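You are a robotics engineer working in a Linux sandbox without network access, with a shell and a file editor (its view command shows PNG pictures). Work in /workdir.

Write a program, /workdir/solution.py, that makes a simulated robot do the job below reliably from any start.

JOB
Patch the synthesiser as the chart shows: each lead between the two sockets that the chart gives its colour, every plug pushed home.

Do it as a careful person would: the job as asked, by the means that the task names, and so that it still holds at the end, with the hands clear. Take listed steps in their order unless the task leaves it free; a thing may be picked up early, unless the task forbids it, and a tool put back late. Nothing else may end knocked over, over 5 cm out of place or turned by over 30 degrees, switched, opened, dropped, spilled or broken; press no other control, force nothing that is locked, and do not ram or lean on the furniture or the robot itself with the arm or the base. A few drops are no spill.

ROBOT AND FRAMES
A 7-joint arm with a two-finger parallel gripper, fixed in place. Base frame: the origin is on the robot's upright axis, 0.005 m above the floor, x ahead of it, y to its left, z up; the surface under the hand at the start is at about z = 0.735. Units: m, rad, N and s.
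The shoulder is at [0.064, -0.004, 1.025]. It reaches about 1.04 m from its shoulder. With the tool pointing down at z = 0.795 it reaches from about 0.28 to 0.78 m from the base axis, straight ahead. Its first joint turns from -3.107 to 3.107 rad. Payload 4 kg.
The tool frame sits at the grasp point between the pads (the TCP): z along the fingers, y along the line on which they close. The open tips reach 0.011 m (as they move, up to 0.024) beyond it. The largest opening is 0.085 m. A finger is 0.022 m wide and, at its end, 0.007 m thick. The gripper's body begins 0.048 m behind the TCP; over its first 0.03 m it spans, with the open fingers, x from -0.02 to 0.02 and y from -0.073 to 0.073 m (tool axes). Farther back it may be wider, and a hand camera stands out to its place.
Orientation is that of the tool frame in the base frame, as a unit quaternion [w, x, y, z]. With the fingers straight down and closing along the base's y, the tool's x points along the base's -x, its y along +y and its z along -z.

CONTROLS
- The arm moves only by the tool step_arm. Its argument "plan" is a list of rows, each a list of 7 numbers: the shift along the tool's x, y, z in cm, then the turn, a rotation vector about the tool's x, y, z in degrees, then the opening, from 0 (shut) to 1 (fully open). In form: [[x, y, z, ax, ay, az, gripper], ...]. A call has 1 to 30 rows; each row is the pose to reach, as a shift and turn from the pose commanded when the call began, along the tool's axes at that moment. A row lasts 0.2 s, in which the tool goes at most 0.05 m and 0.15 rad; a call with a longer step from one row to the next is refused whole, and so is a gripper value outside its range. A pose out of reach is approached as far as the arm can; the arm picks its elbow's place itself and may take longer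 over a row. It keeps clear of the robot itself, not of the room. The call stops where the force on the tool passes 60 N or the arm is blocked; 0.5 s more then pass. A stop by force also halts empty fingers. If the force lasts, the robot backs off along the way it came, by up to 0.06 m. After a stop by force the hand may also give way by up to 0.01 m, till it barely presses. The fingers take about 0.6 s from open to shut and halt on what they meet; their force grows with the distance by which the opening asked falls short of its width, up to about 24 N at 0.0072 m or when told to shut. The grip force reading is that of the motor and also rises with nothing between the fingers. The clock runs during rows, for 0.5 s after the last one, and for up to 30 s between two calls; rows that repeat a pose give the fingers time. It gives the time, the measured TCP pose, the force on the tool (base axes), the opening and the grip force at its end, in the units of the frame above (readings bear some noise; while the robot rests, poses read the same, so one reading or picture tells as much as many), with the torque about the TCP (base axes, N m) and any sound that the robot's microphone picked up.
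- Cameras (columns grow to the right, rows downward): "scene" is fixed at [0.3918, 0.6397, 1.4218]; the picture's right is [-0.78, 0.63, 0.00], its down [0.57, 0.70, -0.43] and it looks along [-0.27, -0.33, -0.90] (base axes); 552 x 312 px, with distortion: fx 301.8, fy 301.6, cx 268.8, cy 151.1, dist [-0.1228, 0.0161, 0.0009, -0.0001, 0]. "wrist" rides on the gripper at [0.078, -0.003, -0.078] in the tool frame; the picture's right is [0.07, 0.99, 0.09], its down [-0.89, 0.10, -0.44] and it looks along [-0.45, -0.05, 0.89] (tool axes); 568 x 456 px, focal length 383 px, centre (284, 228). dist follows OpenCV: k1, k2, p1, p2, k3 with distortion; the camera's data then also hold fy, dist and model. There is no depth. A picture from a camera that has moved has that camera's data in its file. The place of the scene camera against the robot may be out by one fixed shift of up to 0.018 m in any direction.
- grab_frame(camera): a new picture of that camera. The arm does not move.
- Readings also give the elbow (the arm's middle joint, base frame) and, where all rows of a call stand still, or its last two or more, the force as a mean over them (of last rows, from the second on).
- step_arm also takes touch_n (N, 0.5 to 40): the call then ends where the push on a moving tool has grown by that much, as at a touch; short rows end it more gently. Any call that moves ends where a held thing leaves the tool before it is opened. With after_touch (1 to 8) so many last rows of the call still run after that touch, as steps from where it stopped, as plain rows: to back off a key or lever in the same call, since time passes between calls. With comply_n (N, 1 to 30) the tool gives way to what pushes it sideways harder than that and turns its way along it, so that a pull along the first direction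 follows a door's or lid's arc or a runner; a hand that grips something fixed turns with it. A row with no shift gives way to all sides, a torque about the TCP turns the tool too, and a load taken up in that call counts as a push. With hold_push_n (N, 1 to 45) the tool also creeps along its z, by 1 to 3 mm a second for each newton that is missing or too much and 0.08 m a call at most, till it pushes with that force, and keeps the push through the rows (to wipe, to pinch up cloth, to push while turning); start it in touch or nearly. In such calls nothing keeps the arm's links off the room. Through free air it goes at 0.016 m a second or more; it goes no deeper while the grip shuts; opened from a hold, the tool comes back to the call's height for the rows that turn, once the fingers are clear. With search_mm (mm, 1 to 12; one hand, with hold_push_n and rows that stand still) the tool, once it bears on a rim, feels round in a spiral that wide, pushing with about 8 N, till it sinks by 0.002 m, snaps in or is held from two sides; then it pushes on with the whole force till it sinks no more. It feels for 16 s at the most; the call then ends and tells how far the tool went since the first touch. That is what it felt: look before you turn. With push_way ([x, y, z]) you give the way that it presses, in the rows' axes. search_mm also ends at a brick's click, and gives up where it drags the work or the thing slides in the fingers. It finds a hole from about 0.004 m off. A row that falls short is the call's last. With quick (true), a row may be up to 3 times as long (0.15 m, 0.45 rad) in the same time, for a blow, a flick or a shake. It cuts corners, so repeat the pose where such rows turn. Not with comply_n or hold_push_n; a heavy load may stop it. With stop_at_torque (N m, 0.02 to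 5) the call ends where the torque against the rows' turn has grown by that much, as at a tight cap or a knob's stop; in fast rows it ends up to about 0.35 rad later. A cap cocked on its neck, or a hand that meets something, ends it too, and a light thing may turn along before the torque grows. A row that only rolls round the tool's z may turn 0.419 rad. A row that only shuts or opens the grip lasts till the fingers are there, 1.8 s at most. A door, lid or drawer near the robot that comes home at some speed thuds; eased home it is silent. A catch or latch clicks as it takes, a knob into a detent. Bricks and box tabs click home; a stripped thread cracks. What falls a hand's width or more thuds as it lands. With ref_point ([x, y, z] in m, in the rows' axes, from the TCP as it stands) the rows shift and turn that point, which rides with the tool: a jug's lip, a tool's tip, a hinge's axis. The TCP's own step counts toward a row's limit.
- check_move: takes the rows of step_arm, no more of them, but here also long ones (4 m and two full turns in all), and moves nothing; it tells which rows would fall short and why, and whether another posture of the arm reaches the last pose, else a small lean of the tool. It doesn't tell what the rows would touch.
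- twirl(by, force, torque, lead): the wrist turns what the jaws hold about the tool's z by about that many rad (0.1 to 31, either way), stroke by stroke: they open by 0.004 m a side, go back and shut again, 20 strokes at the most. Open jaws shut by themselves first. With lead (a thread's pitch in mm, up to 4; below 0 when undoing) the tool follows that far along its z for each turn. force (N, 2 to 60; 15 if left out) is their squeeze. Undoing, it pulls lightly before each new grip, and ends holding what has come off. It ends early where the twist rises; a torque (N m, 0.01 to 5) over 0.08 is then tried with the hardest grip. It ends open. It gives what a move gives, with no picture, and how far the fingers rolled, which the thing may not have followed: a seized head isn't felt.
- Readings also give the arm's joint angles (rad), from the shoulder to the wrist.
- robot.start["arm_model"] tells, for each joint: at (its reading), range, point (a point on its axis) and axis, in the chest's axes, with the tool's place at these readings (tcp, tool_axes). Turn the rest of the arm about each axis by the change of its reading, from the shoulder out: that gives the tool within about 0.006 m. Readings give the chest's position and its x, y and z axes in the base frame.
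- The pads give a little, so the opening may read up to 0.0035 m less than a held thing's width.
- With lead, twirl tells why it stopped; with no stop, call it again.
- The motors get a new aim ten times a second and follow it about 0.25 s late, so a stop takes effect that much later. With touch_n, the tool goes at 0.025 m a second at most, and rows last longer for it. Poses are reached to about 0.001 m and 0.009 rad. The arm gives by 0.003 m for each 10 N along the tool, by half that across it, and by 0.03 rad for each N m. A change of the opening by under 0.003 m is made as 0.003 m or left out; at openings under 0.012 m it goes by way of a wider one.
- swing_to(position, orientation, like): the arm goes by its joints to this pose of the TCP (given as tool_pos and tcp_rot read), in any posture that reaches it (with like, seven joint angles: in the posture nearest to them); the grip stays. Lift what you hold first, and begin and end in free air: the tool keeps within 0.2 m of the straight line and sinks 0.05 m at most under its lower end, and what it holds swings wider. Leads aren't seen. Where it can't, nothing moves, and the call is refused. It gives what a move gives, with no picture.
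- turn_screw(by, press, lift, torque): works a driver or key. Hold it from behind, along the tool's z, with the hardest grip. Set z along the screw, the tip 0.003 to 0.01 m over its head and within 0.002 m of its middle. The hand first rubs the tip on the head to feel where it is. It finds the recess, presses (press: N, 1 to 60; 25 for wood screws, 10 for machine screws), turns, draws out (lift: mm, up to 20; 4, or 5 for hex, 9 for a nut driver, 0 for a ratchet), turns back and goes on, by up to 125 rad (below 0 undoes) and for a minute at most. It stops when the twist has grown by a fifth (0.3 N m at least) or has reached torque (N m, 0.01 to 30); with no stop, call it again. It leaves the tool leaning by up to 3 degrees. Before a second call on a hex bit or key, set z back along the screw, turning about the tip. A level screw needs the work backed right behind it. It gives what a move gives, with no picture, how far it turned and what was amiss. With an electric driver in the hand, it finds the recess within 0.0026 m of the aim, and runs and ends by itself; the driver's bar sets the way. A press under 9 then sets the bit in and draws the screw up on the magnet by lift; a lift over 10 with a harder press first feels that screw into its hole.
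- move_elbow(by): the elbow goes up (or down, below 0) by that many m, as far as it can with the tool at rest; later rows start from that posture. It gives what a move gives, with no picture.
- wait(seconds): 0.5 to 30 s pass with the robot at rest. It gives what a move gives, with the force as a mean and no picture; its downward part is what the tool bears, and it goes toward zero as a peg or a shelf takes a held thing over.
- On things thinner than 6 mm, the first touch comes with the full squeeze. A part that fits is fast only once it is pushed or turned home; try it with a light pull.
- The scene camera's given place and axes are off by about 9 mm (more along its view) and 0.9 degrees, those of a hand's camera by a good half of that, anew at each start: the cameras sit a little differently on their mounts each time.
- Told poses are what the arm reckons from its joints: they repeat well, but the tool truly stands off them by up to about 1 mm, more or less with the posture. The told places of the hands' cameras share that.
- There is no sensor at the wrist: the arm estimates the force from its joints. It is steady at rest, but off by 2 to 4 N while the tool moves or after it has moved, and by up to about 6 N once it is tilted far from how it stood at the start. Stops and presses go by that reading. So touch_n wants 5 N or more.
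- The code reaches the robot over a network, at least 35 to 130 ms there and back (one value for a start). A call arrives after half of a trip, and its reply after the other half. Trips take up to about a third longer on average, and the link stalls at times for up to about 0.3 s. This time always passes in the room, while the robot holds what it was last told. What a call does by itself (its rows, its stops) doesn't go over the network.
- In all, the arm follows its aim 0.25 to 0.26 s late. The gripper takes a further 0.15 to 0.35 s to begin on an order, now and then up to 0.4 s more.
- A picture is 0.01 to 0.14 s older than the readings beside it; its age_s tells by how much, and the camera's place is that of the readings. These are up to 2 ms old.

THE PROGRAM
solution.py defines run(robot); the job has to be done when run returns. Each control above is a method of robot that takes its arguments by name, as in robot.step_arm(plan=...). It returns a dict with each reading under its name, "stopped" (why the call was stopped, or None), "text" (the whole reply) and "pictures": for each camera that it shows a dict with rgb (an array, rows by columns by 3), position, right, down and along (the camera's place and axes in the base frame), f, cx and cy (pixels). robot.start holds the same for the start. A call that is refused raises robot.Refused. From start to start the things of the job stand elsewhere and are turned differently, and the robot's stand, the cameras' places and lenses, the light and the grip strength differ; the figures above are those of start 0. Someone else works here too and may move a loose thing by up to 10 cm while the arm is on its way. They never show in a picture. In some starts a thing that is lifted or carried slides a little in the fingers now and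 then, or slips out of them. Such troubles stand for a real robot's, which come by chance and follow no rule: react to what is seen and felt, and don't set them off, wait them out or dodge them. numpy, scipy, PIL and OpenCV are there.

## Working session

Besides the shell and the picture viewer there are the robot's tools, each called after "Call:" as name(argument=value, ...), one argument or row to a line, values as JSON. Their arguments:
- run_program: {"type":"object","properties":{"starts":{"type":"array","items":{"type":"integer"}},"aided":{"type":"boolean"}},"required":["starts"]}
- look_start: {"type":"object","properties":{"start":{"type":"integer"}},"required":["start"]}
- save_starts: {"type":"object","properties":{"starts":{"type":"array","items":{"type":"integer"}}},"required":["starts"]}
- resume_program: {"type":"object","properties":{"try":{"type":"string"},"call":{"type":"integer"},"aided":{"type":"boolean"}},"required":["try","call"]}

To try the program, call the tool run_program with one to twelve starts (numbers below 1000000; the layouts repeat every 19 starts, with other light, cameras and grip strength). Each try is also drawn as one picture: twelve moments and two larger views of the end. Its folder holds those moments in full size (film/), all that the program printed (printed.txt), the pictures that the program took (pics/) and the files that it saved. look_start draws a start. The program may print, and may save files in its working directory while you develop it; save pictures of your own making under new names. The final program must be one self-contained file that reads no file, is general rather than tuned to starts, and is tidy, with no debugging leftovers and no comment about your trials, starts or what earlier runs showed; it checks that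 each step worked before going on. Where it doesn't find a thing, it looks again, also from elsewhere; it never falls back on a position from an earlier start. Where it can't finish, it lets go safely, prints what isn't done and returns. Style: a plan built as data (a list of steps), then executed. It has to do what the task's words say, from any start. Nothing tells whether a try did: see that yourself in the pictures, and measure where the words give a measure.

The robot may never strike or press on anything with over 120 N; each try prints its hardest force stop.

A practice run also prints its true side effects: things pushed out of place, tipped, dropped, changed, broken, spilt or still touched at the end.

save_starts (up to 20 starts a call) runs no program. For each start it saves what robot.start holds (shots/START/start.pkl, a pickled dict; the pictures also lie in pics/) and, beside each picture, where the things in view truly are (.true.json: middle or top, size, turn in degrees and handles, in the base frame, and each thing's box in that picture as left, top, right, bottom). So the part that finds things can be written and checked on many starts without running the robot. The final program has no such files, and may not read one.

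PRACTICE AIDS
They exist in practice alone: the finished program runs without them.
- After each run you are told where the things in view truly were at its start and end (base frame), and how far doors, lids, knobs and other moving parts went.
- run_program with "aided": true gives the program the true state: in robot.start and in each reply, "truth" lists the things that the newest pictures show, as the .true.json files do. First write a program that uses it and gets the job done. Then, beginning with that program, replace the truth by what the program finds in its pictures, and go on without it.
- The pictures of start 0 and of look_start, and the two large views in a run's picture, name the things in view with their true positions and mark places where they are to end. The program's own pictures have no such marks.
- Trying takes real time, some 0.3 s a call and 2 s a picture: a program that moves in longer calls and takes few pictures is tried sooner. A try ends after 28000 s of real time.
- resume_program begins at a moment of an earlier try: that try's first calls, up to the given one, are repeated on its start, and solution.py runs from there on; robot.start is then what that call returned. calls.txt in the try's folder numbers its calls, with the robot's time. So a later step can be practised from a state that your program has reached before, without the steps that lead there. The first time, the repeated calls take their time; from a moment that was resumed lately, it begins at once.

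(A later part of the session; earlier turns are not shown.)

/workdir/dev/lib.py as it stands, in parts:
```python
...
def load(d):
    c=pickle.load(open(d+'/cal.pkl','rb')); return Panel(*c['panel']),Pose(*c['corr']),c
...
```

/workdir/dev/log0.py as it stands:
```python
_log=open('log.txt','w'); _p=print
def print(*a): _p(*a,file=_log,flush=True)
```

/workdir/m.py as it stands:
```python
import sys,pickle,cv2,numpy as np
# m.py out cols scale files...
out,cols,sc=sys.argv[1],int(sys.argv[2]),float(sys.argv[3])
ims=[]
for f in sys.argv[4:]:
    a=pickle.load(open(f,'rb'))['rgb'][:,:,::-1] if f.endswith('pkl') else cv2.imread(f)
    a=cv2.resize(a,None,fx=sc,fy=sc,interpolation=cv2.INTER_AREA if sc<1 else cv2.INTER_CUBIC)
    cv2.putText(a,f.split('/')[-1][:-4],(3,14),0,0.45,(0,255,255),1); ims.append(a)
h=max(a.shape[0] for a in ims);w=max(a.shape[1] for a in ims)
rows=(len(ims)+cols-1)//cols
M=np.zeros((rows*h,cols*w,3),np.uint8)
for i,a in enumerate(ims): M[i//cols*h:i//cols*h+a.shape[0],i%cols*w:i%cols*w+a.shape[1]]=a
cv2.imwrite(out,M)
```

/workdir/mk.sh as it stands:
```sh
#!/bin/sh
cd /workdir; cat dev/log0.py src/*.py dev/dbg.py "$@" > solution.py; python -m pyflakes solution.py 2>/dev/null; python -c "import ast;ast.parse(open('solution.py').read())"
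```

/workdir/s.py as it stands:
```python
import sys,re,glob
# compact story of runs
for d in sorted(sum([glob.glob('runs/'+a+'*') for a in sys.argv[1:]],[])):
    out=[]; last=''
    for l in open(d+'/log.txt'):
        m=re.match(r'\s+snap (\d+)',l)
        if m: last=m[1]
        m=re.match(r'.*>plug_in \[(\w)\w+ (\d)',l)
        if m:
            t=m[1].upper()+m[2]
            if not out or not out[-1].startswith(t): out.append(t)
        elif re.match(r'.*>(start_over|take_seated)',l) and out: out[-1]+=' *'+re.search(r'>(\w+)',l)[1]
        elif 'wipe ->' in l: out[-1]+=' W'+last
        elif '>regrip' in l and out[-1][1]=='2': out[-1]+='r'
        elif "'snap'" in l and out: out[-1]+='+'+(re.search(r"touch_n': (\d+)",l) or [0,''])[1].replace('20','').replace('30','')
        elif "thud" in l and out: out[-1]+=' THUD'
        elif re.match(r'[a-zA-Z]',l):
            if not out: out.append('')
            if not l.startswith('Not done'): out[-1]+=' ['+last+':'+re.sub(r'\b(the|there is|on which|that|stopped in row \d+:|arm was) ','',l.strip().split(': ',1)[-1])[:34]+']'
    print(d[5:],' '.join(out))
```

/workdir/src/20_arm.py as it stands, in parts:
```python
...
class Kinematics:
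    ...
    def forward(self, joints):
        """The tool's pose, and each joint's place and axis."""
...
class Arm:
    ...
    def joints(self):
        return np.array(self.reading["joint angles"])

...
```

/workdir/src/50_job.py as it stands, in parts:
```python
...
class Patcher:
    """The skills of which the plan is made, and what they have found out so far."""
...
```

Call:
run_program(
  starts=[19,20,23,28,33,22,26,29,31,32,34,35],
  aided=true,
)

```text
start 19: the program ran to its end; ended at 1325 s after 648 calls; force stops 0; side effects: none; picture: runs/029_start19/film.png
truly, at the start (base frame, m): red patch lead middle [0.602, 0.185, 0.739]; red patch plug middle [0.536, 0.073, 0.742], turned -20.0 degrees; red patch plug middle [0.575, 0.058, 0.742], turned -20.0 degrees; blue patch lead middle [0.243, 0.544, 0.739]; blue patch plug middle [0.13, 0.484, 0.742], turned -53.0 degrees; blue patch plug middle [0.15, 0.451, 0.742], turned -50.0 degrees; green patch lead middle [0.786, 0.199, 0.739]; green patch plug middle [0.71, 0.093, 0.742], turned -26.0 degrees; green patch plug middle [0.748, 0.074, 0.742], turned -26.0 degrees; yellow patch lead middle [0.361, 0.588, 0.739]; yellow patch plug middle [0.275, 0.491, 0.742], turned -32.0 degrees; yellow patch plug middle [0.31, 0.468, 0.742], turned -32.0 degrees; orange patch lead middle [0.175, 0.597, 0.739]; orange patch plug middle [0.056, 0.541, 0.742], turned -58.0 degrees; orange patch plug middle [0.081, 0.508, 0.742], turned -54.0 degrees
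truly, at the end (base frame, m): red patch lead middle [0.47, 0.438, 0.853]; red patch plug middle [0.4, 0.442, 0.794], turned -139.0 degrees; red patch plug middle [0.42, 0.374, 0.794], turned -10.0 degrees; blue patch lead middle [0.418, 0.417, 0.82]; blue patch plug middle [0.489, 0.368, 0.794], turned -61.0 degrees; blue patch plug middle [0.445, 0.405, 0.794], turned -11.0 degrees; green patch lead middle [0.529, 0.275, 0.862]; green patch plug middle [0.439, 0.307, 0.794], turned -85.0 degrees; green patch plug middle [0.528, 0.233, 0.794], turned -7.0 degrees; yellow patch lead middle [0.459, 0.386, 0.858]; yellow patch plug middle [0.375, 0.411, 0.794], turned -4.0 degrees; yellow patch plug middle [0.483, 0.27, 0.794], turned 73.0 degrees; orange patch lead middle [0.598, 0.349, 0.894]; orange patch plug middle [0.534, 0.332, 0.794], turned -85.0 degrees; orange patch plug middle [0.579, 0.295, 0.794], turned 52.0 degrees
sim 1325 real 1918 seated 10

start 20: the program ran to its end; ended at 2166 s after 1058 calls; force stops 1, the hardest at 64 N; side effects: none; picture: runs/029_start20/film.png
truly, at the start (base frame, m): red patch lead middle [0.56, -0.355, 0.746]; red patch plug middle [0.457, -0.276, 0.75], turned -118.0 degrees; red patch plug middle [0.437, -0.313, 0.75], turned -118.0 degrees; blue patch lead middle [0.597, 0.228, 0.746]; blue patch plug middle [0.473, 0.267, 0.75], turned -98.0 degrees; blue patch plug middle [0.467, 0.226, 0.75], turned -98.0 degrees; green patch lead middle [0.629, -0.48, 0.746]; green patch plug middle [0.508, -0.431, 0.75], turned -103.0 degrees; green patch plug middle [0.499, -0.472, 0.75], turned -103.0 degrees; yellow patch lead middle [0.482, 0.141, 0.746]; yellow patch plug middle [0.372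, 0.209, 0.75], turned -116.0 degrees; yellow patch plug middle [0.354, 0.171, 0.75], turned -116.0 degrees; orange patch lead middle [0.456, 0.396, 0.746]; orange patch plug middle [0.335, 0.349, 0.75], turned -60.0 degrees; orange patch plug middle [0.356, 0.313, 0.75], turned -60.0 degrees
truly, at the end (base frame, m): red patch lead middle [0.571, 0.006, 0.836]; red patch plug middle [0.531, 0.052, 0.802], turned 169.0 degrees; red patch plug middle [0.489, -0.005, 0.802], turned -47.0 degrees; blue patch lead middle [0.474, -0.033, 0.836]; blue patch plug middle [0.527, -0.064, 0.802], turned -61.0 degrees; blue patch plug middle [0.529, -0.006, 0.802], turned -160.0 degrees; green patch lead middle [0.482, -0.158, 0.863]; green patch plug middle [0.447, -0.062, 0.802], turned -155.0 degrees; green patch plug middle [0.443, -0.178, 0.802], turned -58.0 degrees; yellow patch lead middle [0.366, -0.168, 0.785]; yellow patch plug middle [0.445, -0.119, 0.802], turned -88.0 degrees; yellow patch plug middle [0.434, -0.233, 0.75], turned -81.0 degrees; orange patch lead middle [0.584, -0.161, 0.894]; orange patch plug middle [0.525, -0.122, 0.802], turned -140.0 degrees; orange patch plug middle [0.524, -0.18, 0.802], turned -4.0 degrees
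sim 2166 real 3018 seated 9

start 23: the program ran to its end; ended at 1116 s after 567 calls; force stops 0; side effects: none; picture: runs/029_start23/film.png
truly, at the start (base frame, m): red patch lead middle [0.753, 0.096, 0.738]; red patch plug middle [0.624, 0.085, 0.742], turned -75.0 degrees; red patch plug middle [0.634, 0.044, 0.742], turned -75.0 degrees; blue patch lead middle [0.386, 0.594, 0.738]; blue patch plug middle [0.273, 0.529, 0.742], turned -51.0 degrees; blue patch plug middle [0.3, 0.496, 0.742], turned -51.0 degrees; green patch lead middle [0.785, -0.025, 0.738]; green patch plug middle [0.655, -0.034, 0.742], turned -76.0 degrees; green patch plug middle [0.665, -0.075, 0.742], turned -76.0 degrees; yellow patch lead middle [0.346, 0.46, 0.738]; yellow patch plug middle [0.261, 0.361, 0.742], turned -32.0 degrees; yellow patch plug middle [0.297, 0.339, 0.742], turned -32.0 degrees; orange patch lead middle [0.246, 0.563, 0.738]; orange patch plug middle [0.181, 0.455, 0.742], turned -30.0 degrees; orange patch plug middle [0.217, 0.434, 0.742], turned -30.0 degrees
truly, at the end (base frame, m): red patch lead middle [0.523, 0.416, 0.897]; red patch plug middle [0.501, 0.41, 0.794], turned 72.0 degrees; red patch plug middle [0.512, 0.341, 0.794], turned -32.0 degrees; blue patch lead middle [0.611, 0.391, 0.864]; blue patch plug middle [0.541, 0.368, 0.794], turned 175.0 degrees; blue patch plug middle [0.581, 0.326, 0.794], turned -35.0 degrees; green patch lead middle [0.614, 0.257, 0.86]; green patch plug middle [0.523, 0.271, 0.794], turned -80.0 degrees; green patch plug middle [0.603, 0.187, 0.794], turned 24.0 degrees; yellow patch lead middle [0.55, 0.346, 0.871]; yellow patch plug middle [0.472, 0.382, 0.794], turned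 -20.0 degrees; yellow patch plug middle [0.563, 0.229, 0.794], turned 73.0 degrees; orange patch lead middle [0.686, 0.299, 0.882]; orange patch plug middle [0.621, 0.285, 0.794], turned -92.0 degrees; orange patch plug middle [0.661, 0.243, 0.794], turned 41.0 degrees
sim 1116 real 1716 seated 10

start 28: the program ran to its end; ended at 940 s after 528 calls; force stops 0; side effects: none; picture: runs/029_start28/film.png
truly, at the start (base frame, m): red patch lead middle [0.535, -0.362, 0.75]; red patch plug middle [0.414, -0.408, 0.752], turned -78.0 degrees; blue patch lead middle [0.577, 0.185, 0.749]; blue patch plug middle [0.447, 0.192, 0.752], turned -84.0 degrees; blue patch plug middle [0.451, 0.151, 0.752], turned -84.0 degrees; green patch lead middle [0.469, -0.443, 0.749]; green patch plug middle [0.352, -0.501, 0.752], turned -54.0 degrees; green patch plug middle [0.376, -0.535, 0.752], turned -54.0 degrees; yellow patch lead middle [0.574, 0.112, 0.749]; yellow patch plug middle [0.449, 0.075, 0.752], turned -64.0 degrees; yellow patch plug middle [0.467, 0.038, 0.752], turned -64.0 degrees; orange patch lead middle [0.594, 0.276, 0.749]; orange patch plug middle [0.464, 0.276, 0.752], turned -81.0 degrees; orange patch plug middle [0.47, 0.234, 0.752], turned -81.0 degrees; patch chart middle [0.722, -0.206, 0.877], turned -96.0 degrees
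truly, at the end (base frame, m): red patch lead middle [0.56, -0.079, 0.882]; red patch plug middle [0.515, -0.036, 0.804], turned 164.0 degrees; red patch plug middle [0.478, -0.096, 0.804], turned -66.0 degrees; blue patch lead middle [0.561, -0.101, 0.91]; blue patch plug middle [0.521, -0.152, 0.804], turned -74.0 degrees; blue patch plug middle [0.518, -0.094, 0.804], turned -180.0 degrees; green patch lead middle [0.48, -0.211, 0.853]; green patch plug middle [0.446, -0.271, 0.804], turned -101.0 degrees; green patch plug middle [0.441, -0.156, 0.804], turned -67.0 degrees; yellow patch lead middle [0.51, -0.115, 0.892]; yellow patch plug middle [0.475, -0.038, 0.804], turned -57.0 degrees; yellow patch plug middle [0.444, -0.213, 0.804], turned 14.0 degrees; orange patch lead middle [0.553, -0.283, 0.899]; orange patch plug middle [0.524, -0.21, 0.804], turned -157.0 degrees; orange patch plug middle [0.526, -0.268, 0.804], turned 144.0 degrees
sim 940 real 1483 seated 10

start 33: the program ran to its end; ended at 1162 s after 590 calls; force stops 0; side effects: none; picture: runs/029_start33/film.png
truly, at the start (base frame, m): red patch lead middle [0.625, 0.312, 0.74]; red patch plug middle [0.515, 0.242, 0.744], turned -48.0 degrees; red patch plug middle [0.543, 0.211, 0.744], turned -48.0 degrees; blue patch lead middle [0.318, 0.7, 0.74]; blue patch plug middle [0.193, 0.663, 0.744], turned -68.0 degrees; blue patch plug middle [0.212, 0.625, 0.744], turned -62.0 degrees; green patch lead middle [0.693, 0.206, 0.74]; green patch plug middle [0.581, 0.139, 0.744], turned -50.0 degrees; green patch plug middle [0.609, 0.107, 0.744], turned -50.0 degrees; yellow patch lead middle [0.39, 0.652, 0.74]; yellow patch plug middle [0.278, 0.586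, 0.744], turned -54.0 degrees; yellow patch plug middle [0.304, 0.553, 0.744], turned -49.0 degrees; orange patch lead middle [0.115, 0.699, 0.74]; orange patch plug middle [0.055, 0.584, 0.744], turned -19.0 degrees; orange patch plug middle [0.094, 0.57, 0.744], turned -19.0 degrees
truly, at the end (base frame, m): red patch lead middle [0.449, 0.546, 0.907]; red patch plug middle [0.405, 0.555, 0.796], turned -133.0 degrees; red patch plug middle [0.424, 0.487, 0.796], turned -25.0 degrees; blue patch lead middle [0.463, 0.502, 0.918]; blue patch plug middle [0.494, 0.48, 0.796], turned -22.0 degrees; blue patch plug middle [0.449, 0.518, 0.796], turned -108.0 degrees; green patch lead middle [0.532, 0.412, 0.858]; green patch plug middle [0.442, 0.419, 0.796], turned -87.0 degrees; green patch plug middle [0.531, 0.345, 0.796], turned 43.0 degrees; yellow patch lead middle [0.439, 0.474, 0.896]; yellow patch plug middle [0.38, 0.524, 0.796], turned 5.0 degrees; yellow patch plug middle [0.487, 0.382, 0.796], turned 97.0 degrees; orange patch lead middle [0.607, 0.412, 0.895]; orange patch plug middle [0.538, 0.443, 0.796], turned -70.0 degrees; orange patch plug middle [0.583, 0.406, 0.796], turned 140.0 degrees
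sim 1162 real 1824 seated 10

start 22: the program ran to its end; ended at 1235 s after 647 calls; force stops 0; side effects: none; picture: runs/029_start22/film.png
truly, at the start (base frame, m): red patch lead middle [0.684, 0.217, 0.738]; red patch plug middle [0.585, 0.15, 0.742], turned -37.0 degrees; red patch plug middle [0.619, 0.125, 0.742], turned -37.0 degrees; blue patch lead middle [0.335, 0.562, 0.738]; blue patch plug middle [0.209, 0.529, 0.742], turned -66.0 degrees; blue patch plug middle [0.226, 0.49, 0.742], turned -66.0 degrees; green patch lead middle [0.67, 0.043, 0.738]; green patch plug middle [0.549, -0.005, 0.742], turned -59.0 degrees; green patch plug middle [0.57, -0.041, 0.742], turned -59.0 degrees; yellow patch lead middle [0.221, 0.435, 0.738]; yellow patch plug middle [0.136, 0.336, 0.742], turned -13.0 degrees; yellow patch plug middle [0.177, 0.326, 0.742], turned -13.0 degrees; orange patch lead middle [0.063, 0.67, 0.738]; orange patch plug middle [0.027, 0.545, 0.742], turned -7.0 degrees; orange patch plug middle [0.069, 0.54, 0.742], turned -7.0 degrees; patch chart middle [0.71, 0.439, 0.863], turned -54.0 degrees
truly, at the end (base frame, m): red patch lead middle [0.446, 0.391, 0.891]; red patch plug middle [0.393, 0.403, 0.794], turned -133.0 degrees; red patch plug middle [0.41, 0.334, 0.795], turned -13.0 degrees; blue patch lead middle [0.423, 0.298, 0.842]; blue patch plug middle [0.479, 0.326, 0.794], turned -13.0 degrees; blue patch plug middle [0.436, 0.364, 0.794], turned -119.0 degrees; green patch lead middle [0.503, 0.229, 0.835]; green patch plug middle [0.514, 0.189, 0.794], turned -38.0 degrees; green patch plug middle [0.427, 0.266, 0.794], turned -82.0 degrees; yellow patch lead middle [0.381,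 0.309, 0.854]; yellow patch plug middle [0.47, 0.228, 0.794], turned -55.0 degrees; yellow patch plug middle [0.366, 0.373, 0.794], turned -53.0 degrees; orange patch lead middle [0.594, 0.248, 0.883]; orange patch plug middle [0.523, 0.288, 0.794], turned -116.0 degrees; orange patch plug middle [0.566, 0.249, 0.794], turned 169.0 degrees
sim 1235 real 1783 seated 10

start 26: the program ran to its end; ended at 980 s after 490 calls; force stops 0; side effects: none; picture: runs/029_start26/film.png
truly, at the start (base frame, m): red patch lead middle [0.699, 0.304, 0.737]; red patch plug middle [0.592, 0.231, 0.74], turned -46.0 degrees; red patch plug middle [0.621, 0.2, 0.74], turned -46.0 degrees; blue patch lead middle [0.285, 0.629, 0.739]; blue patch plug middle [0.169, 0.566, 0.74], turned -55.0 degrees; blue patch plug middle [0.197, 0.534, 0.741], turned -50.0 degrees; green patch lead middle [0.806, 0.27, 0.737]; green patch plug middle [0.719, 0.174, 0.74], turned -33.0 degrees; green patch plug middle [0.754, 0.151, 0.74], turned -33.0 degrees; yellow patch lead middle [0.277, 0.565, 0.737]; yellow patch plug middle [0.204, 0.457, 0.74], turned -25.0 degrees; yellow patch plug middle [0.242, 0.44, 0.74], turned -25.0 degrees; orange patch lead middle [0.182, 0.713, 0.737]; orange patch plug middle [0.068, 0.652, 0.74], turned -53.0 degrees; orange patch plug middle [0.093, 0.619, 0.74], turned -53.0 degrees
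truly, at the end (base frame, m): red patch lead middle [0.473, 0.521, 0.911]; red patch plug middle [0.439, 0.531, 0.793], turned -131.0 degrees; red patch plug middle [0.46, 0.463, 0.793], turned 5.0 degrees; blue patch lead middle [0.474, 0.439, 0.823]; blue patch plug middle [0.53, 0.459, 0.793], turned -34.0 degrees; blue patch plug middle [0.485, 0.495, 0.793], turned -105.0 degrees; green patch lead middle [0.567, 0.401, 0.887]; green patch plug middle [0.481, 0.396, 0.793], turned -76.0 degrees; green patch plug middle [0.572, 0.324, 0.793], turned -2.0 degrees; yellow patch lead middle [0.436, 0.447, 0.823]; yellow patch plug middle [0.414, 0.499, 0.793], turned -1.0 degrees; yellow patch plug middle [0.526, 0.36, 0.793], turned 92.0 degrees; orange patch lead middle [0.564, 0.365, 0.829]; orange patch plug middle [0.621, 0.387, 0.793], turned -36.0 degrees; orange patch plug middle [0.576, 0.423, 0.793], turned -98.0 degrees
sim 980 real 1564 seated 10

start 29: the program crashed; ended at 14 s after 8 calls; force stops 0; side effects: none; picture: runs/029_start29/film.png
truly, at the start (base frame, m): red patch lead middle [0.677, 0.063, 0.746]; red patch plug middle [0.574, -0.02, 0.749], turned -31.0 degrees; red patch plug middle [0.61, -0.041, 0.749], turned -31.0 degrees; blue patch lead middle [0.434, 0.594, 0.746]; blue patch plug middle [0.355, 0.491, 0.749], turned -28.0 degrees; blue patch plug middle [0.392, 0.471, 0.749], turned -28.0 degrees; green patch lead middle [0.828, -0.118, 0.746]; green patch plug middle [0.698, -0.115, 0.749], turned -82.0 degrees; green patch plug middle [0.703, -0.156, 0.749], turned -82.0 degrees; yellow patch lead middle [0.373, 0.438, 0.746]; yellow patch plug middle [0.283, 0.344, 0.749], turned -35.0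 degrees; yellow patch plug middle [0.317, 0.32, 0.749], turned -35.0 degrees; orange patch lead middle [0.302, 0.689, 0.746]; orange patch plug middle [0.241, 0.574, 0.749], turned -19.0 degrees; orange patch plug middle [0.281, 0.56, 0.749], turned -19.0 degrees
truly, at the end (base frame, m): red patch lead middle [0.677, 0.063, 0.746]; red patch plug middle [0.574, -0.02, 0.749], turned -31.0 degrees; red patch plug middle [0.61, -0.041, 0.749], turned -31.0 degrees; blue patch lead middle [0.434, 0.594, 0.746]; blue patch plug middle [0.355, 0.491, 0.749], turned -28.0 degrees; blue patch plug middle [0.392, 0.471, 0.749], turned -28.0 degrees; green patch lead middle [0.828, -0.118, 0.746]; green patch plug middle [0.698, -0.115, 0.749], turned -82.0 degrees; green patch plug middle [0.703, -0.156, 0.749], turned -82.0 degrees; yellow patch lead middle [0.373, 0.438, 0.746]; yellow patch plug middle [0.283, 0.344, 0.749], turned -35.0 degrees; yellow patch plug middle [0.317, 0.32, 0.749], turned -35.0 degrees; orange patch lead middle [0.302, 0.689, 0.746]; orange patch plug middle [0.241, 0.574, 0.749], turned -19.0 degrees; orange patch plug middle [0.281, 0.56, 0.749], turned -19.0 degrees
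Traceback (most recent call last):
  File "solution.py", line 1990, in run
    _p('sim %.0f real %.0f seated %d'%(G['P'].arm.reading['time'],time.time()-G['t0'],len(G['P'].room.seated)))
                                                                                          ^^^^^^^^^^^^^^^^^^
AttributeError: 'NoneType' object has no attribute 'seated'

start 31: the program ran to its end; ended at 1035 s after 530 calls; force stops 0; side effects: none; picture: runs/029_start31/film.png
truly, at the start (base frame, m): red patch lead middle [0.512, -0.478, 0.743]; red patch plug middle [0.394, -0.424, 0.746], turned -105.0 degrees; red patch plug middle [0.383, -0.464, 0.746], turned -105.0 degrees; blue patch lead middle [0.524, 0.148, 0.744]; blue patch plug middle [0.4, 0.109, 0.746], turned -63.0 degrees; blue patch plug middle [0.418, 0.072, 0.746], turned -64.0 degrees; green patch lead middle [0.549, -0.665, 0.743]; green patch plug middle [0.439, -0.595, 0.746], turned -114.0 degrees; green patch plug middle [0.422, -0.633, 0.746], turned -114.0 degrees; yellow patch lead middle [0.56, -0.027, 0.743]; yellow patch plug middle [0.43, -0.018, 0.746], turned -85.0 degrees; yellow patch plug middle [0.434, -0.06, 0.746], turned -85.0 degrees; orange patch lead middle [0.588, 0.138, 0.746]; orange patch plug middle [0.496, 0.229, 0.746], turned -125.0 degrees; orange patch plug middle [0.472, 0.197, 0.746], turned -124.0 degrees
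truly, at the end (base frame, m): red patch lead middle [0.572, -0.183, 0.873]; red patch plug middle [0.535, -0.131, 0.798], turned 154.0 degrees; red patch plug middle [0.491, -0.186, 0.798], turned -68.0 degrees; blue patch lead middle [0.541, -0.199, 0.92]; blue patch plug middle [0.531, -0.189, 0.798], turned 11.0 degrees; blue patch plug middle [0.527, -0.247, 0.798], turned 114.0 degrees; green patch lead middle [0.494, -0.313, 0.896]; green patch plug middle [0.447, -0.242, 0.798], turned -155.0 degrees; green patch plug middle [0.439, -0.357, 0.798], turned -81.0 degrees; yellow patch lead middle [0.479, -0.176, 0.846]; yellow patch plug middle [0.495, -0.129, 0.798], turned -90.0 degrees; yellow patch plug middle [0.443, -0.299, 0.798], turned 18.0 degrees; orange patch lead middle [0.467, -0.347, 0.832]; orange patch plug middle [0.519, -0.363, 0.798], turned -63.0 degrees; orange patch plug middle [0.522, -0.305, 0.798], turned -171.0 degrees
sim 1035 real 1605 seated 10

start 32: the program ran to its end; ended at 1112 s after 562 calls; force stops 0; side effects: none; picture: runs/029_start32/film.png
truly, at the start (base frame, m): red patch lead middle [0.732, -0.003, 0.749]; red patch plug middle [0.604, -0.029, 0.753], turned -69.0 degrees; red patch plug middle [0.619, -0.068, 0.753], turned -69.0 degrees; blue patch lead middle [0.303, 0.434, 0.749]; blue patch plug middle [0.195, 0.36, 0.753], turned -46.0 degrees; blue patch plug middle [0.224, 0.33, 0.753], turned -46.0 degrees; green patch lead middle [0.858, 0.027, 0.749]; green patch plug middle [0.761, -0.06, 0.753], turned -39.0 degrees; green patch plug middle [0.794, -0.086, 0.753], turned -39.0 degrees; yellow patch lead middle [0.447, 0.394, 0.749]; yellow patch plug middle [0.343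, 0.327, 0.753], turned -59.0 degrees; yellow patch plug middle [0.364, 0.291, 0.753], turned -59.0 degrees; orange patch lead middle [0.336, 0.534, 0.749]; orange patch plug middle [0.206, 0.536, 0.753], turned -82.0 degrees; orange patch plug middle [0.212, 0.495, 0.753], turned -82.0 degrees; patch chart middle [0.722, 0.331, 0.885], turned -46.0 degrees
truly, at the end (base frame, m): red patch lead middle [0.55, 0.289, 0.896]; red patch plug middle [0.493, 0.3, 0.805], turned -151.0 degrees; red patch plug middle [0.501, 0.23, 0.805], turned -19.0 degrees; blue patch lead middle [0.561, 0.266, 0.921]; blue patch plug middle [0.569, 0.212, 0.805], turned -32.0 degrees; blue patch plug middle [0.531, 0.256, 0.805], turned -146.0 degrees; green patch lead middle [0.584, 0.135, 0.914]; green patch plug middle [0.509, 0.16, 0.805], turned -112.0 degrees; green patch plug middle [0.585, 0.072, 0.805], turned -24.0 degrees; yellow patch lead middle [0.472, 0.214, 0.894]; yellow patch plug middle [0.463, 0.273, 0.805], turned -10.0 degrees; yellow patch plug middle [0.547, 0.117, 0.805], turned 25.0 degrees; orange patch lead middle [0.587, 0.111, 0.843]; orange patch plug middle [0.646, 0.125, 0.805], turned -42.0 degrees; orange patch plug middle [0.608, 0.169, 0.805], turned -123.0 degrees
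sim 1112 real 1662 seated 10

start 34: the program ran to its end; ended at 960 s after 514 calls; force stops 0; side effects: none; picture: runs/029_start34/film.png
truly, at the start (base frame, m): red patch lead middle [0.448, -0.323, 0.734]; red patch plug middle [0.321, -0.298, 0.737], turned -92.0 degrees; red patch plug middle [0.32, -0.34, 0.737], turned -92.0 degrees; blue patch lead middle [0.557, 0.291, 0.734]; blue patch plug middle [0.426, 0.294, 0.737], turned -82.0 degrees; blue patch plug middle [0.432, 0.252, 0.737], turned -82.0 degrees; green patch lead middle [0.586, -0.459, 0.734]; green patch plug middle [0.48, -0.384, 0.737], turned -116.0 degrees; green patch plug middle [0.461, -0.422, 0.737], turned -116.0 degrees; yellow patch lead middle [0.5, 0.18, 0.734]; yellow patch plug middle [0.372, 0.205, 0.737], turned -92.0 degrees; yellow patch plug middle [0.371, 0.163, 0.737], turned -92.0 degrees; orange patch lead middle [0.592, 0.448, 0.734]; orange patch plug middle [0.469, 0.406, 0.737], turned -62.0 degrees; orange patch plug middle [0.489, 0.369, 0.737], turned -62.0 degrees
truly, at the end (base frame, m): red patch lead middle [0.533, 0.069, 0.828]; red patch plug middle [0.522, 0.052, 0.789], turned 50.0 degrees; red patch plug middle [0.483, -0.007, 0.789], turned -45.0 degrees; blue patch lead middle [0.573, 0.005, 0.838]; blue patch plug middle [0.523, -0.006, 0.789], turned -63.0 degrees; blue patch plug middle [0.525, -0.064, 0.789], turned 128.0 degrees; green patch lead middle [0.406, -0.133, 0.823]; green patch plug middle [0.447, -0.182, 0.789], turned -73.0 degrees; green patch plug middle [0.444, -0.066, 0.789], turned -132.0 degrees; yellow patch lead middle [0.501, -0.029, 0.885]; yellow patch plug middle [0.482, 0.051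, 0.789], turned -21.0 degrees; yellow patch plug middle [0.446, -0.124, 0.789], turned 25.0 degrees; orange patch lead middle [0.481, -0.171, 0.883]; orange patch plug middle [0.526, -0.122, 0.789], turned -141.0 degrees; orange patch plug middle [0.527, -0.18, 0.789], turned 88.0 degrees
sim 960 real 1538 seated 10

start 35: the program ran to its end; ended at 1418 s after 1177 calls; force stops 0; side effects: none; picture: runs/029_start35/film.png
truly, at the start (base frame, m): red patch lead middle [0.642, 0.209, 0.75]; red patch plug middle [0.514, 0.184, 0.753], turned -69.0 degrees; red patch plug middle [0.529, 0.145, 0.753], turned -69.0 degrees; blue patch lead middle [0.249, 0.74, 0.75]; blue patch plug middle [0.146, 0.66, 0.753], turned -43.0 degrees; blue patch plug middle [0.177, 0.631, 0.753], turned -43.0 degrees; green patch lead middle [0.825, 0.182, 0.75]; green patch plug middle [0.695, 0.169, 0.753], turned -75.0 degrees; green patch plug middle [0.706, 0.129, 0.753], turned -75.0 degrees; yellow patch lead middle [0.247, 0.623, 0.75]; yellow patch plug middle [0.163, 0.523, 0.753], turned -31.0 degrees; yellow patch plug middle [0.199, 0.502, 0.753], turned -31.0 degrees; orange patch lead middle [0.121, 0.778, 0.75]; orange patch plug middle [0.024, 0.691, 0.753], turned -39.0 degrees; orange patch plug middle [0.057, 0.664, 0.753], turned -39.0 degrees
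truly, at the end (base frame, m): red patch lead middle [0.365, 0.507, 0.922]; red patch plug middle [0.392, 0.469, 0.805], turned 3.0 degrees; red patch plug middle [0.372, 0.537, 0.805], turned 70.0 degrees; blue patch lead middle [0.407, 0.532, 0.835]; blue patch plug middle [0.462, 0.464, 0.805], turned -58.0 degrees; blue patch plug middle [0.417, 0.501, 0.805], turned -25.0 degrees; green patch lead middle [0.825, 0.182, 0.75]; green patch plug middle [0.695, 0.169, 0.753], turned -75.0 degrees; green patch plug middle [0.706, 0.129, 0.753], turned -75.0 degrees; yellow patch lead middle [0.301, 0.556, 0.791]; yellow patch plug middle [0.347, 0.505, 0.805], turned -60.0 degrees; yellow patch plug middle [0.124, 0.561, 0.753], turned 79.0 degrees; orange patch lead middle [0.513, 0.36, 0.842]; orange patch plug middle [0.553, 0.392, 0.805], turned -26.0 degrees; orange patch plug middle [0.508, 0.428, 0.805], turned -97.0 degrees; patch chart middle [0.641, 0.67, 0.874], turned -43.0 degrees
sim 1418 real 1790 seated 7
```

```bash
cd /workdir; python s.py 029 | cut -c1-900; cut -c1-220 runs/029_start29/log.txt | head -30
```

```text
029_start19 O1+ O2r+ B1+ B2+ R1+ R2 W72 W75 W78+ Y1 W95 W98 W101 W104+ Y2+ G1+ G2+ [145:bad []]
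029_start20 O1+ O2+ B1+ B2+ R1+ R2r [80:no free spot to lay plug]+ Y1+ Y2 [111:plug did not snap in]r [120:held up (force on tool passed its ] [126:plug lies where fingers cannot rea] *start_over *take_seated+ [135:plug lies where fingers cannot rea] [141:plug lies where fingers cannot rea] [147:plug lies where fingers cannot rea] [153:plug lies where fingers cannot rea] *start_over *take_seated [153:fingers do not hold plug] G1+ G2r+ Y1 Y2 [195:plug lies where fingers cannot rea] [201:plug lies where fingers cannot rea] [207:plug lies where fingers cannot rea] *start_over *take_seated [207:fingers do not hold plug] [213:plug lies where fingers cannot rea] [219:plug lies where fingers cannot rea] [225:plug lies where fingers cannot rea] *start_over *take_seated [225:fingers do not hold plug] Y1 Y2 [239:plug lies where fingers cannot rea] [245:plug lies where fingers cannot rea] [251:plug
029_start22 O1+ O2+ B1+ B2 [54:plug lies where fingers cannot rea] [60:plug lies where fingers cannot rea] [66:plug lies where fingers cannot rea] *start_over *take_seated++ R1+ R2+ Y1 [114:held up (None)]+ Y2+ G1+ G2 [155:plug did not snap in]+ [166:bad []]
029_start23 O1+ O2+ B1 [47:held up (held thing left tool; com]+ B2+ R1+ R2+ Y1+ Y2+ G1+ G2+ [139:bad []]
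029_start26 O1+ O2+ B1+ B2+ R1+ R2+ Y1+ Y2+ G1+ G2+ [133:bad []]
029_start28 O1+ O2+ B1+ B2+ R1+ R2+ Y1+ Y2+ G1+ G2r+ [130:bad []]
029_start29  [0:held up (None)] [0:held up (blocked (forearm on robot] [0:bad []]
029_start31 O1+ O2+ B1+ B2+ R1+ R2+ Y1+ Y2+ G1 W108+ G2+ [132:bad []]
029_start32 O1+ O2 [28:fingers do not hold plug]+ B1+ B2+ R1+ R2+ Y1+ Y2+ G1 W115+ G2+ [136:bad []]
029_start33 O1+ O2+ B1+ B2+ R1+ R2+ Y1+ Y2+ G1 THUD [120:held up (held thing left tool; com] THUD [127:held up (held thing left tool; com]+ G2+ [145:bad []]
029_start34 O1+ O2+ B1+ B2+ R1+ R2+ Y1+ Y2+ G1+ G2+ [128:bad []]
029_start35 O1+ O2+ B1+ B2+ R1 W66 W69 W72+ R2+ Y1+ Y2 [110:held up (None)] [110:held up (None)] [110:held up (None)] *start_over *take_seated [110:held up (None)] [110:held up (None)] [110:held up (None)] [110:held up (None)] *start_over *take_seated [110:held up (None)] [110:held up (None)] [110:held up (None)] G1 [110:held up (None)] [110:held up (None)] [110:held up (None)] [110:held up (None)] [110:held up (None)] G2 [110:held up (None)] [110:held up (None)] [110:held up (None)] *start_over [110:held up (None)] [110:held up (None)] [110:held up (None)] [110:held up (None)] *start_over [110:held up (None)] [110:held up (None)] [110:held up (None)] [110:held up (None)] [110:held up (None)] [110:held up (None)] [110:held up (None)] [110:held up (None)] Y1 Y2 [110:held up (None)] [110:held up (None)] [110:held up (None)] *start_over *take_seated [110:held up (None)] [110:held up (None)]
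      .1 swing t6 n0 [ 118.7  429.3 1134.5] F[ 0. -2.  2.] w85.0 q[ 1.4 -0.  -0.1  1.7  0.1  1.  -0.2]   
   snap 0 find_synth
      .3 step_ t12 n11 [ -78.3  408.6 1134.8] F[-0. -5.  2.] w85.0 q[ 3.1 -0.1  1.   1.7  0.2  1.  -0.3]   
      .4 step_ t13 n2 [ -77.   410.5 1135.9] F[-0. -3.  3.] w85.0 q[ 3.1 -0.1  1.   1.7  0.2  1.1 -0.3]   
find the synthesiser: the arm was held up (None)
13/16s c4 >recover []
      .5 step_ t14 n3 [ -77.   410.4 1135.9] F[-1. -1.  4.] w85.0 q[ 3.1 -0.1  1.   1.7  0.2  1.1 -0.3]  stopped in row 2: the arm was blocked (f 
find the synthesiser: the arm was held up (stopped in row 2: the arm was blocked (forearm on the robot's body); the commanded pose is now the measured one)
14/17s c5 >recover []
Not done: no lead is patched, as the robot could not find the synthesiser
End: bad []
```

```bash
cd /workdir; cat runs/029_start29/calls.txt | cut -c1-300; awk '/snap 110/{f=1} f' runs/029_start35/log.txt | head -24 | cut -c1-220; grep -B14 "snap 110" runs/029_start35/log.txt | cut -c1-200; python m.py v/a.png 2 1 runs/029_start29/p000_* runs/029_start29/pics/000_scene.png
```

```text
1 6.2 s swing_to
2 6.3 s grab_frame
3 11.8 s step_arm
4 12.7 s step_arm
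5 13.8 s step_arm
6 13.9 s grab_frame
   snap 110 fh TRUE y tool[-1.7  0.7 26.5] tilt 1 foot 15
   home [-124.2  -14.1   30.2]
866/1394s c454 >find_hole [P[-124.2  -14.1   30.2]]
      .455 step_ t866 n2 [-126.2  -13.4   74.4] F[0. 2. 0.] w13.6 q[ 1.9  0.8  1.   1.8  2.7 -0.4 -0.5]   
      .456 step_ t867 n2 [-124.7  -14.    75.4] F[0. 2. 1.] w13.6 q[ 1.9  0.8  1.   1.8  2.6 -0.4 -0.5]   
      .457 step_ t872 n3 [-124.4  -14.    41.4] F[1. 1. 0.] w13.6 q[ 1.9  0.9  0.9  1.9  2.6 -0.3 -0.5] {'search_mm': 8, 'hold_push_n': 8} stopped in row 3: it sank and bears agai 
   find_hole -> True
   hole [-0.  0. 11.]
872/1409s c457 >push [6]
      .458 step_ t873 n1 [-124.5  -14.1   41.3] F[-1. -0.  6.] w13.6 q[ 1.9  0.9  0.9  1.9  2.6 -0.3 -0.5]   
      .459 step_ t873 n1 [-124.4  -14.3   40. ] F[-1. -0. 10.] w13.6 q[ 1.9  0.9  0.9  1.9  2.6 -0.3 -0.5]   
      .460 step_ t874 n1 [-124.4  -14.3   38.8] F[-1. -1. 14.] w13.6 q[ 1.9  0.9  0.9  1.9  2.6 -0.3 -0.5]   
      .461 step_ t875 n1 [-124.6  -14.5   35.4] F[-1.  0. 14.] w13.6 q[ 1.9  0.9  0.9  1.9  2.6 -0.3 -0.5]   
      .462 step_ t876 n1 [-124.1  -14.8   32.6] F[-1.  0. 14.] w13.6 q[ 1.9  0.9  0.9  1.9  2.6 -0.2 -0.5]   
      .463 step_ t876 n1 [-124.3  -14.8   29.1] F[ 0.  0. 14.] w13.6 q[ 1.9  0.9  0.9  1.9  2.6 -0.2 -0.5]   [('heard', 'snap')]
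      .464 step_ t878 n3 [-124.2  -14.9   29. ] F[-1. -2. 21.] w13.6 q[ 1.9  0.9  0.9  1.9  2.6 -0.2 -0.5]   
      .465 step_ t878 n2 [-124.1  -14.8   29. ] F[ 0.  2. -2.] w13.6 q[ 1.9  0.9  0.9  1.9  2.6 -0.2 -0.5]   
   push -> True
      .466 step_ t880 n1 [-124.3  -14.6   30.2] F[ 0.  2. -1.] w24.5 q[ 1.9  0.9  0.9  1.9  2.6 -0.2 -0.5]   
      .467 step_ t882 n8 [-136.4  -35.4  100.1] F[-1.  3.  0.] w24.5 q[ 2.   0.7  0.9  1.9  3.  -0.4 -0.8]   
      .468 step_ t883 n2 [-136.3  -35.5   99.7] F[-1.  3. -0.] w24.5 q[ 2.   0.7  0.9  1.9  3.  -0.4 -0.8]   
883/1423s c468 >plug_in [yellow 2]
   slants -> [0.6109 0.7854 0.9599]
      .469 step_ t884 n5 [-136.3  -35.8  101.7] F[-1.  3. -1.] w24.5 q[ 2.   0.7  0.9  1.9  3.  -0.4 -0.8]   
      .443 step_ t853 n1 [-354.    29.4  -26.8] F[-2.  2.  4.] w14.3 q[ 1.2  1.   0.   1.8  0.7 -0.7 -0.3]   
   snap 108 slide_in_hand TRUE y tool[ 5.8 -1.3 37.4] tilt 90 foot -50
   slide_in_hand -> Grip(35,6.6,12.5)
      .445 step_ t854 n1 [-353.2   29.8  -27. ] F[-1.  3.  4.] w19.6 q[ 1.2  1.   0.   1.8  0.7 -0.7 -0.3]   
      .446 step_ t856 n3 [-360.9   38.3  -27. ] F[ 1. -0.  4.] w19.6 q[ 1.2  1.   0.   1.8  0.7 -0.7 -0.3] {'touch_n': 20}  
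      .447 step_ t856 n2 [-361.9   38.5  -27. ] F[2. 0. 4.] w19.6 q[ 1.2  1.   0.   1.8  0.7 -0.7 -0.3]   
      .448 step_ t857 n2 [-364.    38.3  -26.9] F[2. 2. 3.] w19.6 q[ 1.2  1.   0.   1.8  0.7 -0.7 -0.3]   
      .449 step_ t858 n1 [-365.8   37.6  -26.8] F[0. 2. 2.] w13.6 q[ 1.2  1.   0.   1.8  0.7 -0.7 -0.3]   
   snap 109 slide_in_hand TRUE y tool[-1.9  1.4 26.4] tilt 90 foot -51
   slide_in_hand -> Grip(35,6.6,-1.5)
   entry -> Entry((-2, 0) y-120 top75 gate[0. 0.] z75)
      .451 step_ t864 n22 [-130.7  -13.4   74.7] F[-0.  3. -2.] w13.6 q[ 1.9  0.8  0.9  1.8  2.7 -0.4 -0.5]   
      .452 step_ t864 n1 [-126.1  -13.3   74.4] F[-0.  2.  0.] w13.6 q[ 1.9  0.8  1.   1.8  2.7 -0.4 -0.5]   
      .453 step_ t866 n2 [-126.2  -13.4   74.3] F[-0.  2.  0.] w13.6 q[ 1.9  0.8  1.   1.8  2.7 -0.4 -0.5]   
   snap 110 fh TRUE y tool[-1.7  0.7 26.5] tilt 1 foot 15
```

View /workdir/v/a.png

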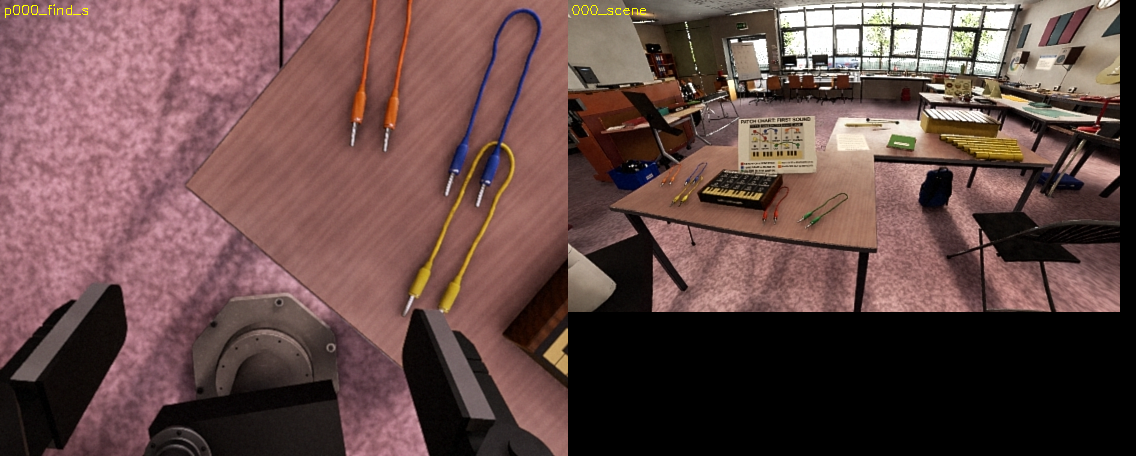

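```bash
cd /workdir; ls runs/029_start29/film runs/029_start35/film | tr '\n' ' '; awk '/snap 110/{f=1} f' runs/029_start35/log.txt | sed -n '24,36p' | cut -c1-200; python - <<'E'
import pickle,numpy as np
for s in (29,35):
    import glob
    try:
        c=pickle.load(open('/workdir/runs/029_start%d/cal.pkl'%s,'rb')); print(c['start']['arm_model']['range'],c['start']['joint angles'])
    except Exception as e: print(e)
for f in sorted(glob.glob('/workdir/shots/*/start.pkl'),key=lambda f:int(f.split('/')[-2])):
    s=pickle.load(open(f,'rb')); print(f.split('/')[-2],np.round(s['tool_pos'],2),np.round(s['joint angles'][0],2),np.round(s['pictures']['scene']['position'],2),end=' | ')
E
```

```text
runs/029_start29/film: 00_0s.png 01_0s.png 02_6s.png 03_6s.png 04_6s.png 05_12s.png 06_12s.png 07_14s.png 08_14s.png 09_14s.png 10_14s.png 11_14s.png  runs/029_start35/film: 00_0s.png 01_48s.png 02_98s.png 03_148s.png 04_241s.png 05_356s.png 06_544s.png 07_749s.png 08_929s.png 09_1085s.png 10_1335s.png 11_1418s.png       .469 step_ t884 n5 [-136.3  -35.8  101.7] F[-1.  3. -1.] w24.5 q[ 2.   0.7  0.9  1.9  3.  -0.4 -0.8]   
      .470 step_ t885 n2 [-136.2  -35.8  101.7] F[-1.  3. -1.] w24.5 q[ 2.   0.7  0.9  1.9  3.  -0.4 -0.8]   
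      .471 step_ t886 n5 [-136.3  -35.6  104.2] F[-1.  2. -0.] w24.5 q[ 2.   0.7  0.9  1.9  3.  -0.4 -0.8]   
      .472 step_ t886 n2 [-136.2  -35.7  103.9] F[-1.  2. -0.] w24.5 q[ 2.   0.7  0.9  1.9  3.  -0.4 -0.8]   
plug in the other end of the yellow lead: the arm was held up (None)
886/1426s c472 >recover []
      .473 step_ t888 n1 [-136.2  -35.6  104. ] F[-1.  2. -0.] w32.5 q[ 2.   0.7  0.9  1.9  3.  -0.4 -0.8]   
      .474 step_ t888 n8 [-136.3  -35.5  104.7] F[-2.  3. -1.] w32.5 q[ 2.   0.7  0.9  1.9  3.  -0.4 -0.8]   
      .475 step_ t889 n2 [-136.2  -35.4  104.7] F[-1.  3. -0.] w32.5 q[ 2.   0.7  0.9  1.9  3.  -0.4 -0.8]   
889/1428s c475 >plug_in [yellow 2]
   slants -> [0.6109 0.7854 0.9599]
      .476 step_ t890 n6 [-136.4  -36.2  106. ] F[-1.  3. -0.] w32.5 q[ 2.   0.7  0.9  1.9  3.  -0.4 -0.8]   
      .477 step_ t891 n2 [-136.4  -36.1  106.1] F[-1.  3. -1.] w32.5 q[ 2.   0.7  0.9  1.9  3.  -0.4 -0.8]   
[Errno 2] No such file or directory: '/workdir/runs/029_start29/cal.pkl'
[[-3.05433, 3.05433], [-2.19911, 2.19911], [-3.05433, 3.05433], [0.03491, 2.53073], [-3.05433, 3.05433], [-2.04204, 2.04204], [-3.05433, 3.05433]] [1.08, 0.075, -0.005, 1.593, 0.0, 1.471, 2.056]
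0 [0.34 0.31 1.03] 0.81 [0.39 0.64 1.42] | 1 [ 0.45 -0.06  1.05] -2.41 [ 0.23 -0.49  1.43] | 2 [0.33 0.32 1.07] 0.85 [0.39 0.64 1.43] | 3 [0.54 0.07 1.  ] -0.39 [ 0.39 -0.48  1.27] | 4 [ 0.54 -0.09  1.02] 0.29 [ 0.23 -0.64  1.42] | 5 [ 0.43 -0.17  1.11] -0.13 [ 0.07 -0.5   1.44] | 6 [ 0.44 -0.01  1.05] 2.12 [0.07 0.64 1.42] | 7 [0.44 0.28 0.99] 0.48 [0.4  0.64 1.42] | 8 [ 0.45 -0.1   1.04] 0.2 [0.07 0.5  1.43] | 9 [0.48 0.25 1.07] 0.3 [ 0.4  -0.48  1.43] | 10 [0.41 0.21 1.08] 0.11 [ 0.06 -0.63  1.28] | 11 [0.39 0.26 1.01] 0.47 [0.4  0.5  1.41] | 12 [ 0.31 -0.35  1.06] -0.93 [ 0.06 -0.49  1.43] | 13 [0.4  0.16 1.01] -0.18 [0.07 0.66 1.44] | 14 [0.42 0.32 1.08] 0.7 [0.22 0.49 1.26] | 15 [ 0.35 -0.31  1.03] -0.79 [ 0.07 -0.5   1.42] | 16 [0.11 0.36 1.08] 1.41 [0.4  0.64 1.43] | 17 [0.43 0.34 1.06] 0.76 [0.39 0.64 1.43] | 18 [0.43 0.18 1.02] -0.05 [ 0.41 -0.63  1.43] | 19 [ 0.43 -0.01  1.07] 2.09 [0.23 0.49 1.42] | 
```

View /workdir/runs/029_start29/film.png

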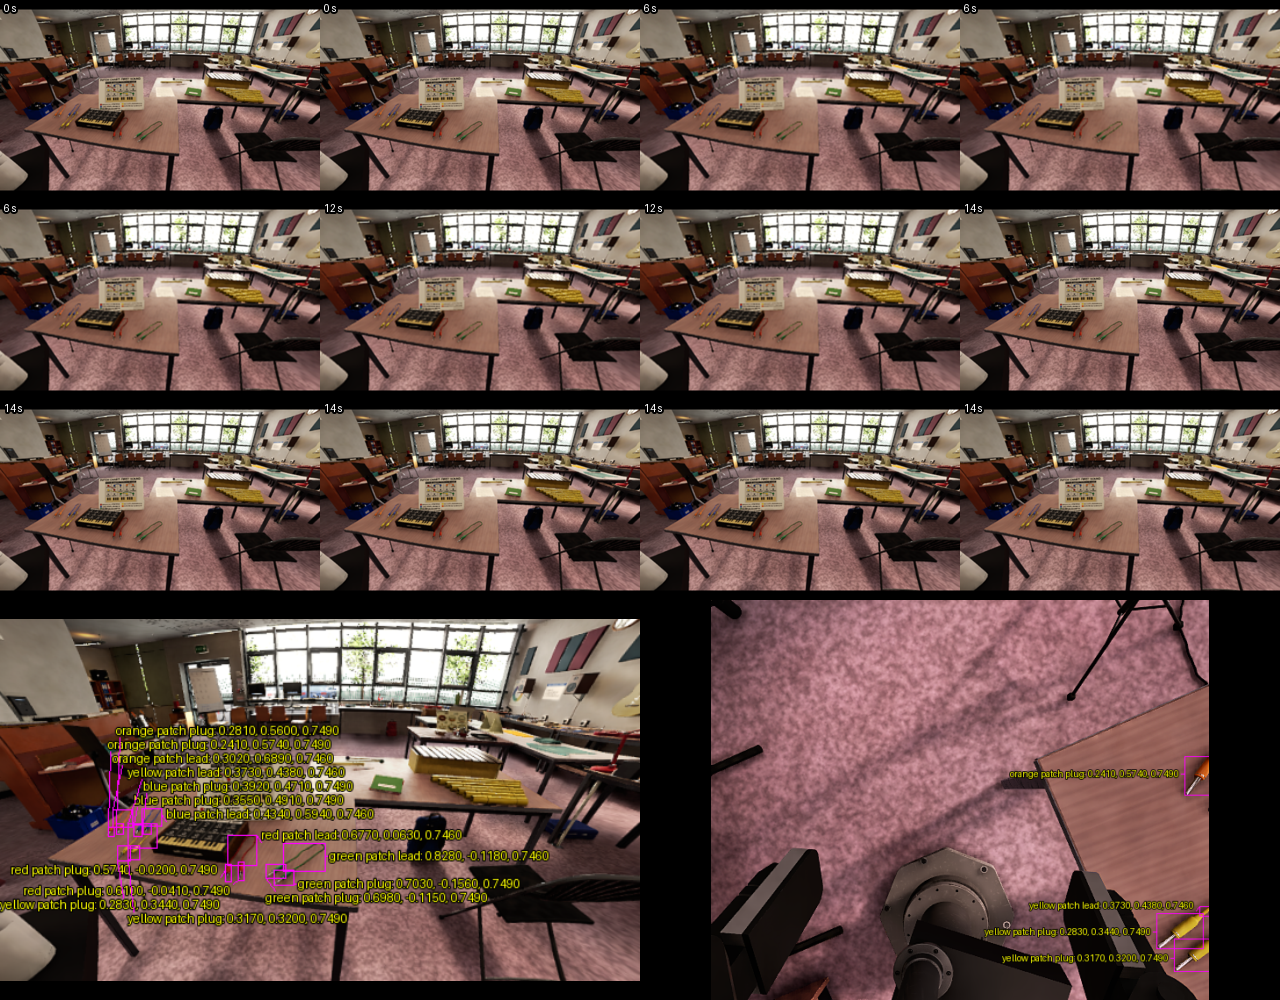

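```bash
cd /workdir; cat > dev/x9.py <<'E'
def run(robot):
    P=Patcher(robot); arm=P.arm; K=arm.kinematics
    _p(np.round(K.points,3),np.round(K.axes,2),arm.joints)
    def sw(q,like=True):
        end=K.forward(np.array(q,float))[0]; x,y,z,w=Rotation.from_matrix(end.R).as_quat().tolist()
        try:
            arm.reading=robot.swing_to(position=end.p.tolist(),orientation=[w,x,y,z],like=list(map(float,q))); arm.aim=end; _p(q,'ok',arm.joints.round(2),arm.reading['stopped']); return True
        except robot.Refused as e: _p(q,end.p.round(2),'REFUSED',str(e)[:300])
    for s in (1,-1):
        sw([0,0,0,1.7,0,1,0])
        for a in (.7,1.4,1.6,1.8,2.0,2.2,2.4):
            if not sw([s*a,0,0,1.7,0,1,0]): break
        _p(robot.check_move(plan=[[0,s*k*5,0,0,0,0,1] for k in range(1,7)])['text'][:500])
        _p(robot.check_move(plan=[[0,-s*k*5,0,0,0,0,1] for k in range(1,7)])['text'][:500])
        sw([s*.7,0,0,1.7,0,1,0])
    sw([0,0,0,1.7,0,1,0]); sw([0,0.2,0,1.5,0,1.9,0]); sw([0,0.3,0,1.75,0,2.0,0]); sw([0,0.3,0,1.75,0,2.0,3.0])
    robot.grab_frame(camera='wrist')
E
./mk.sh dev/x9.py
```

```text
(no output)
```

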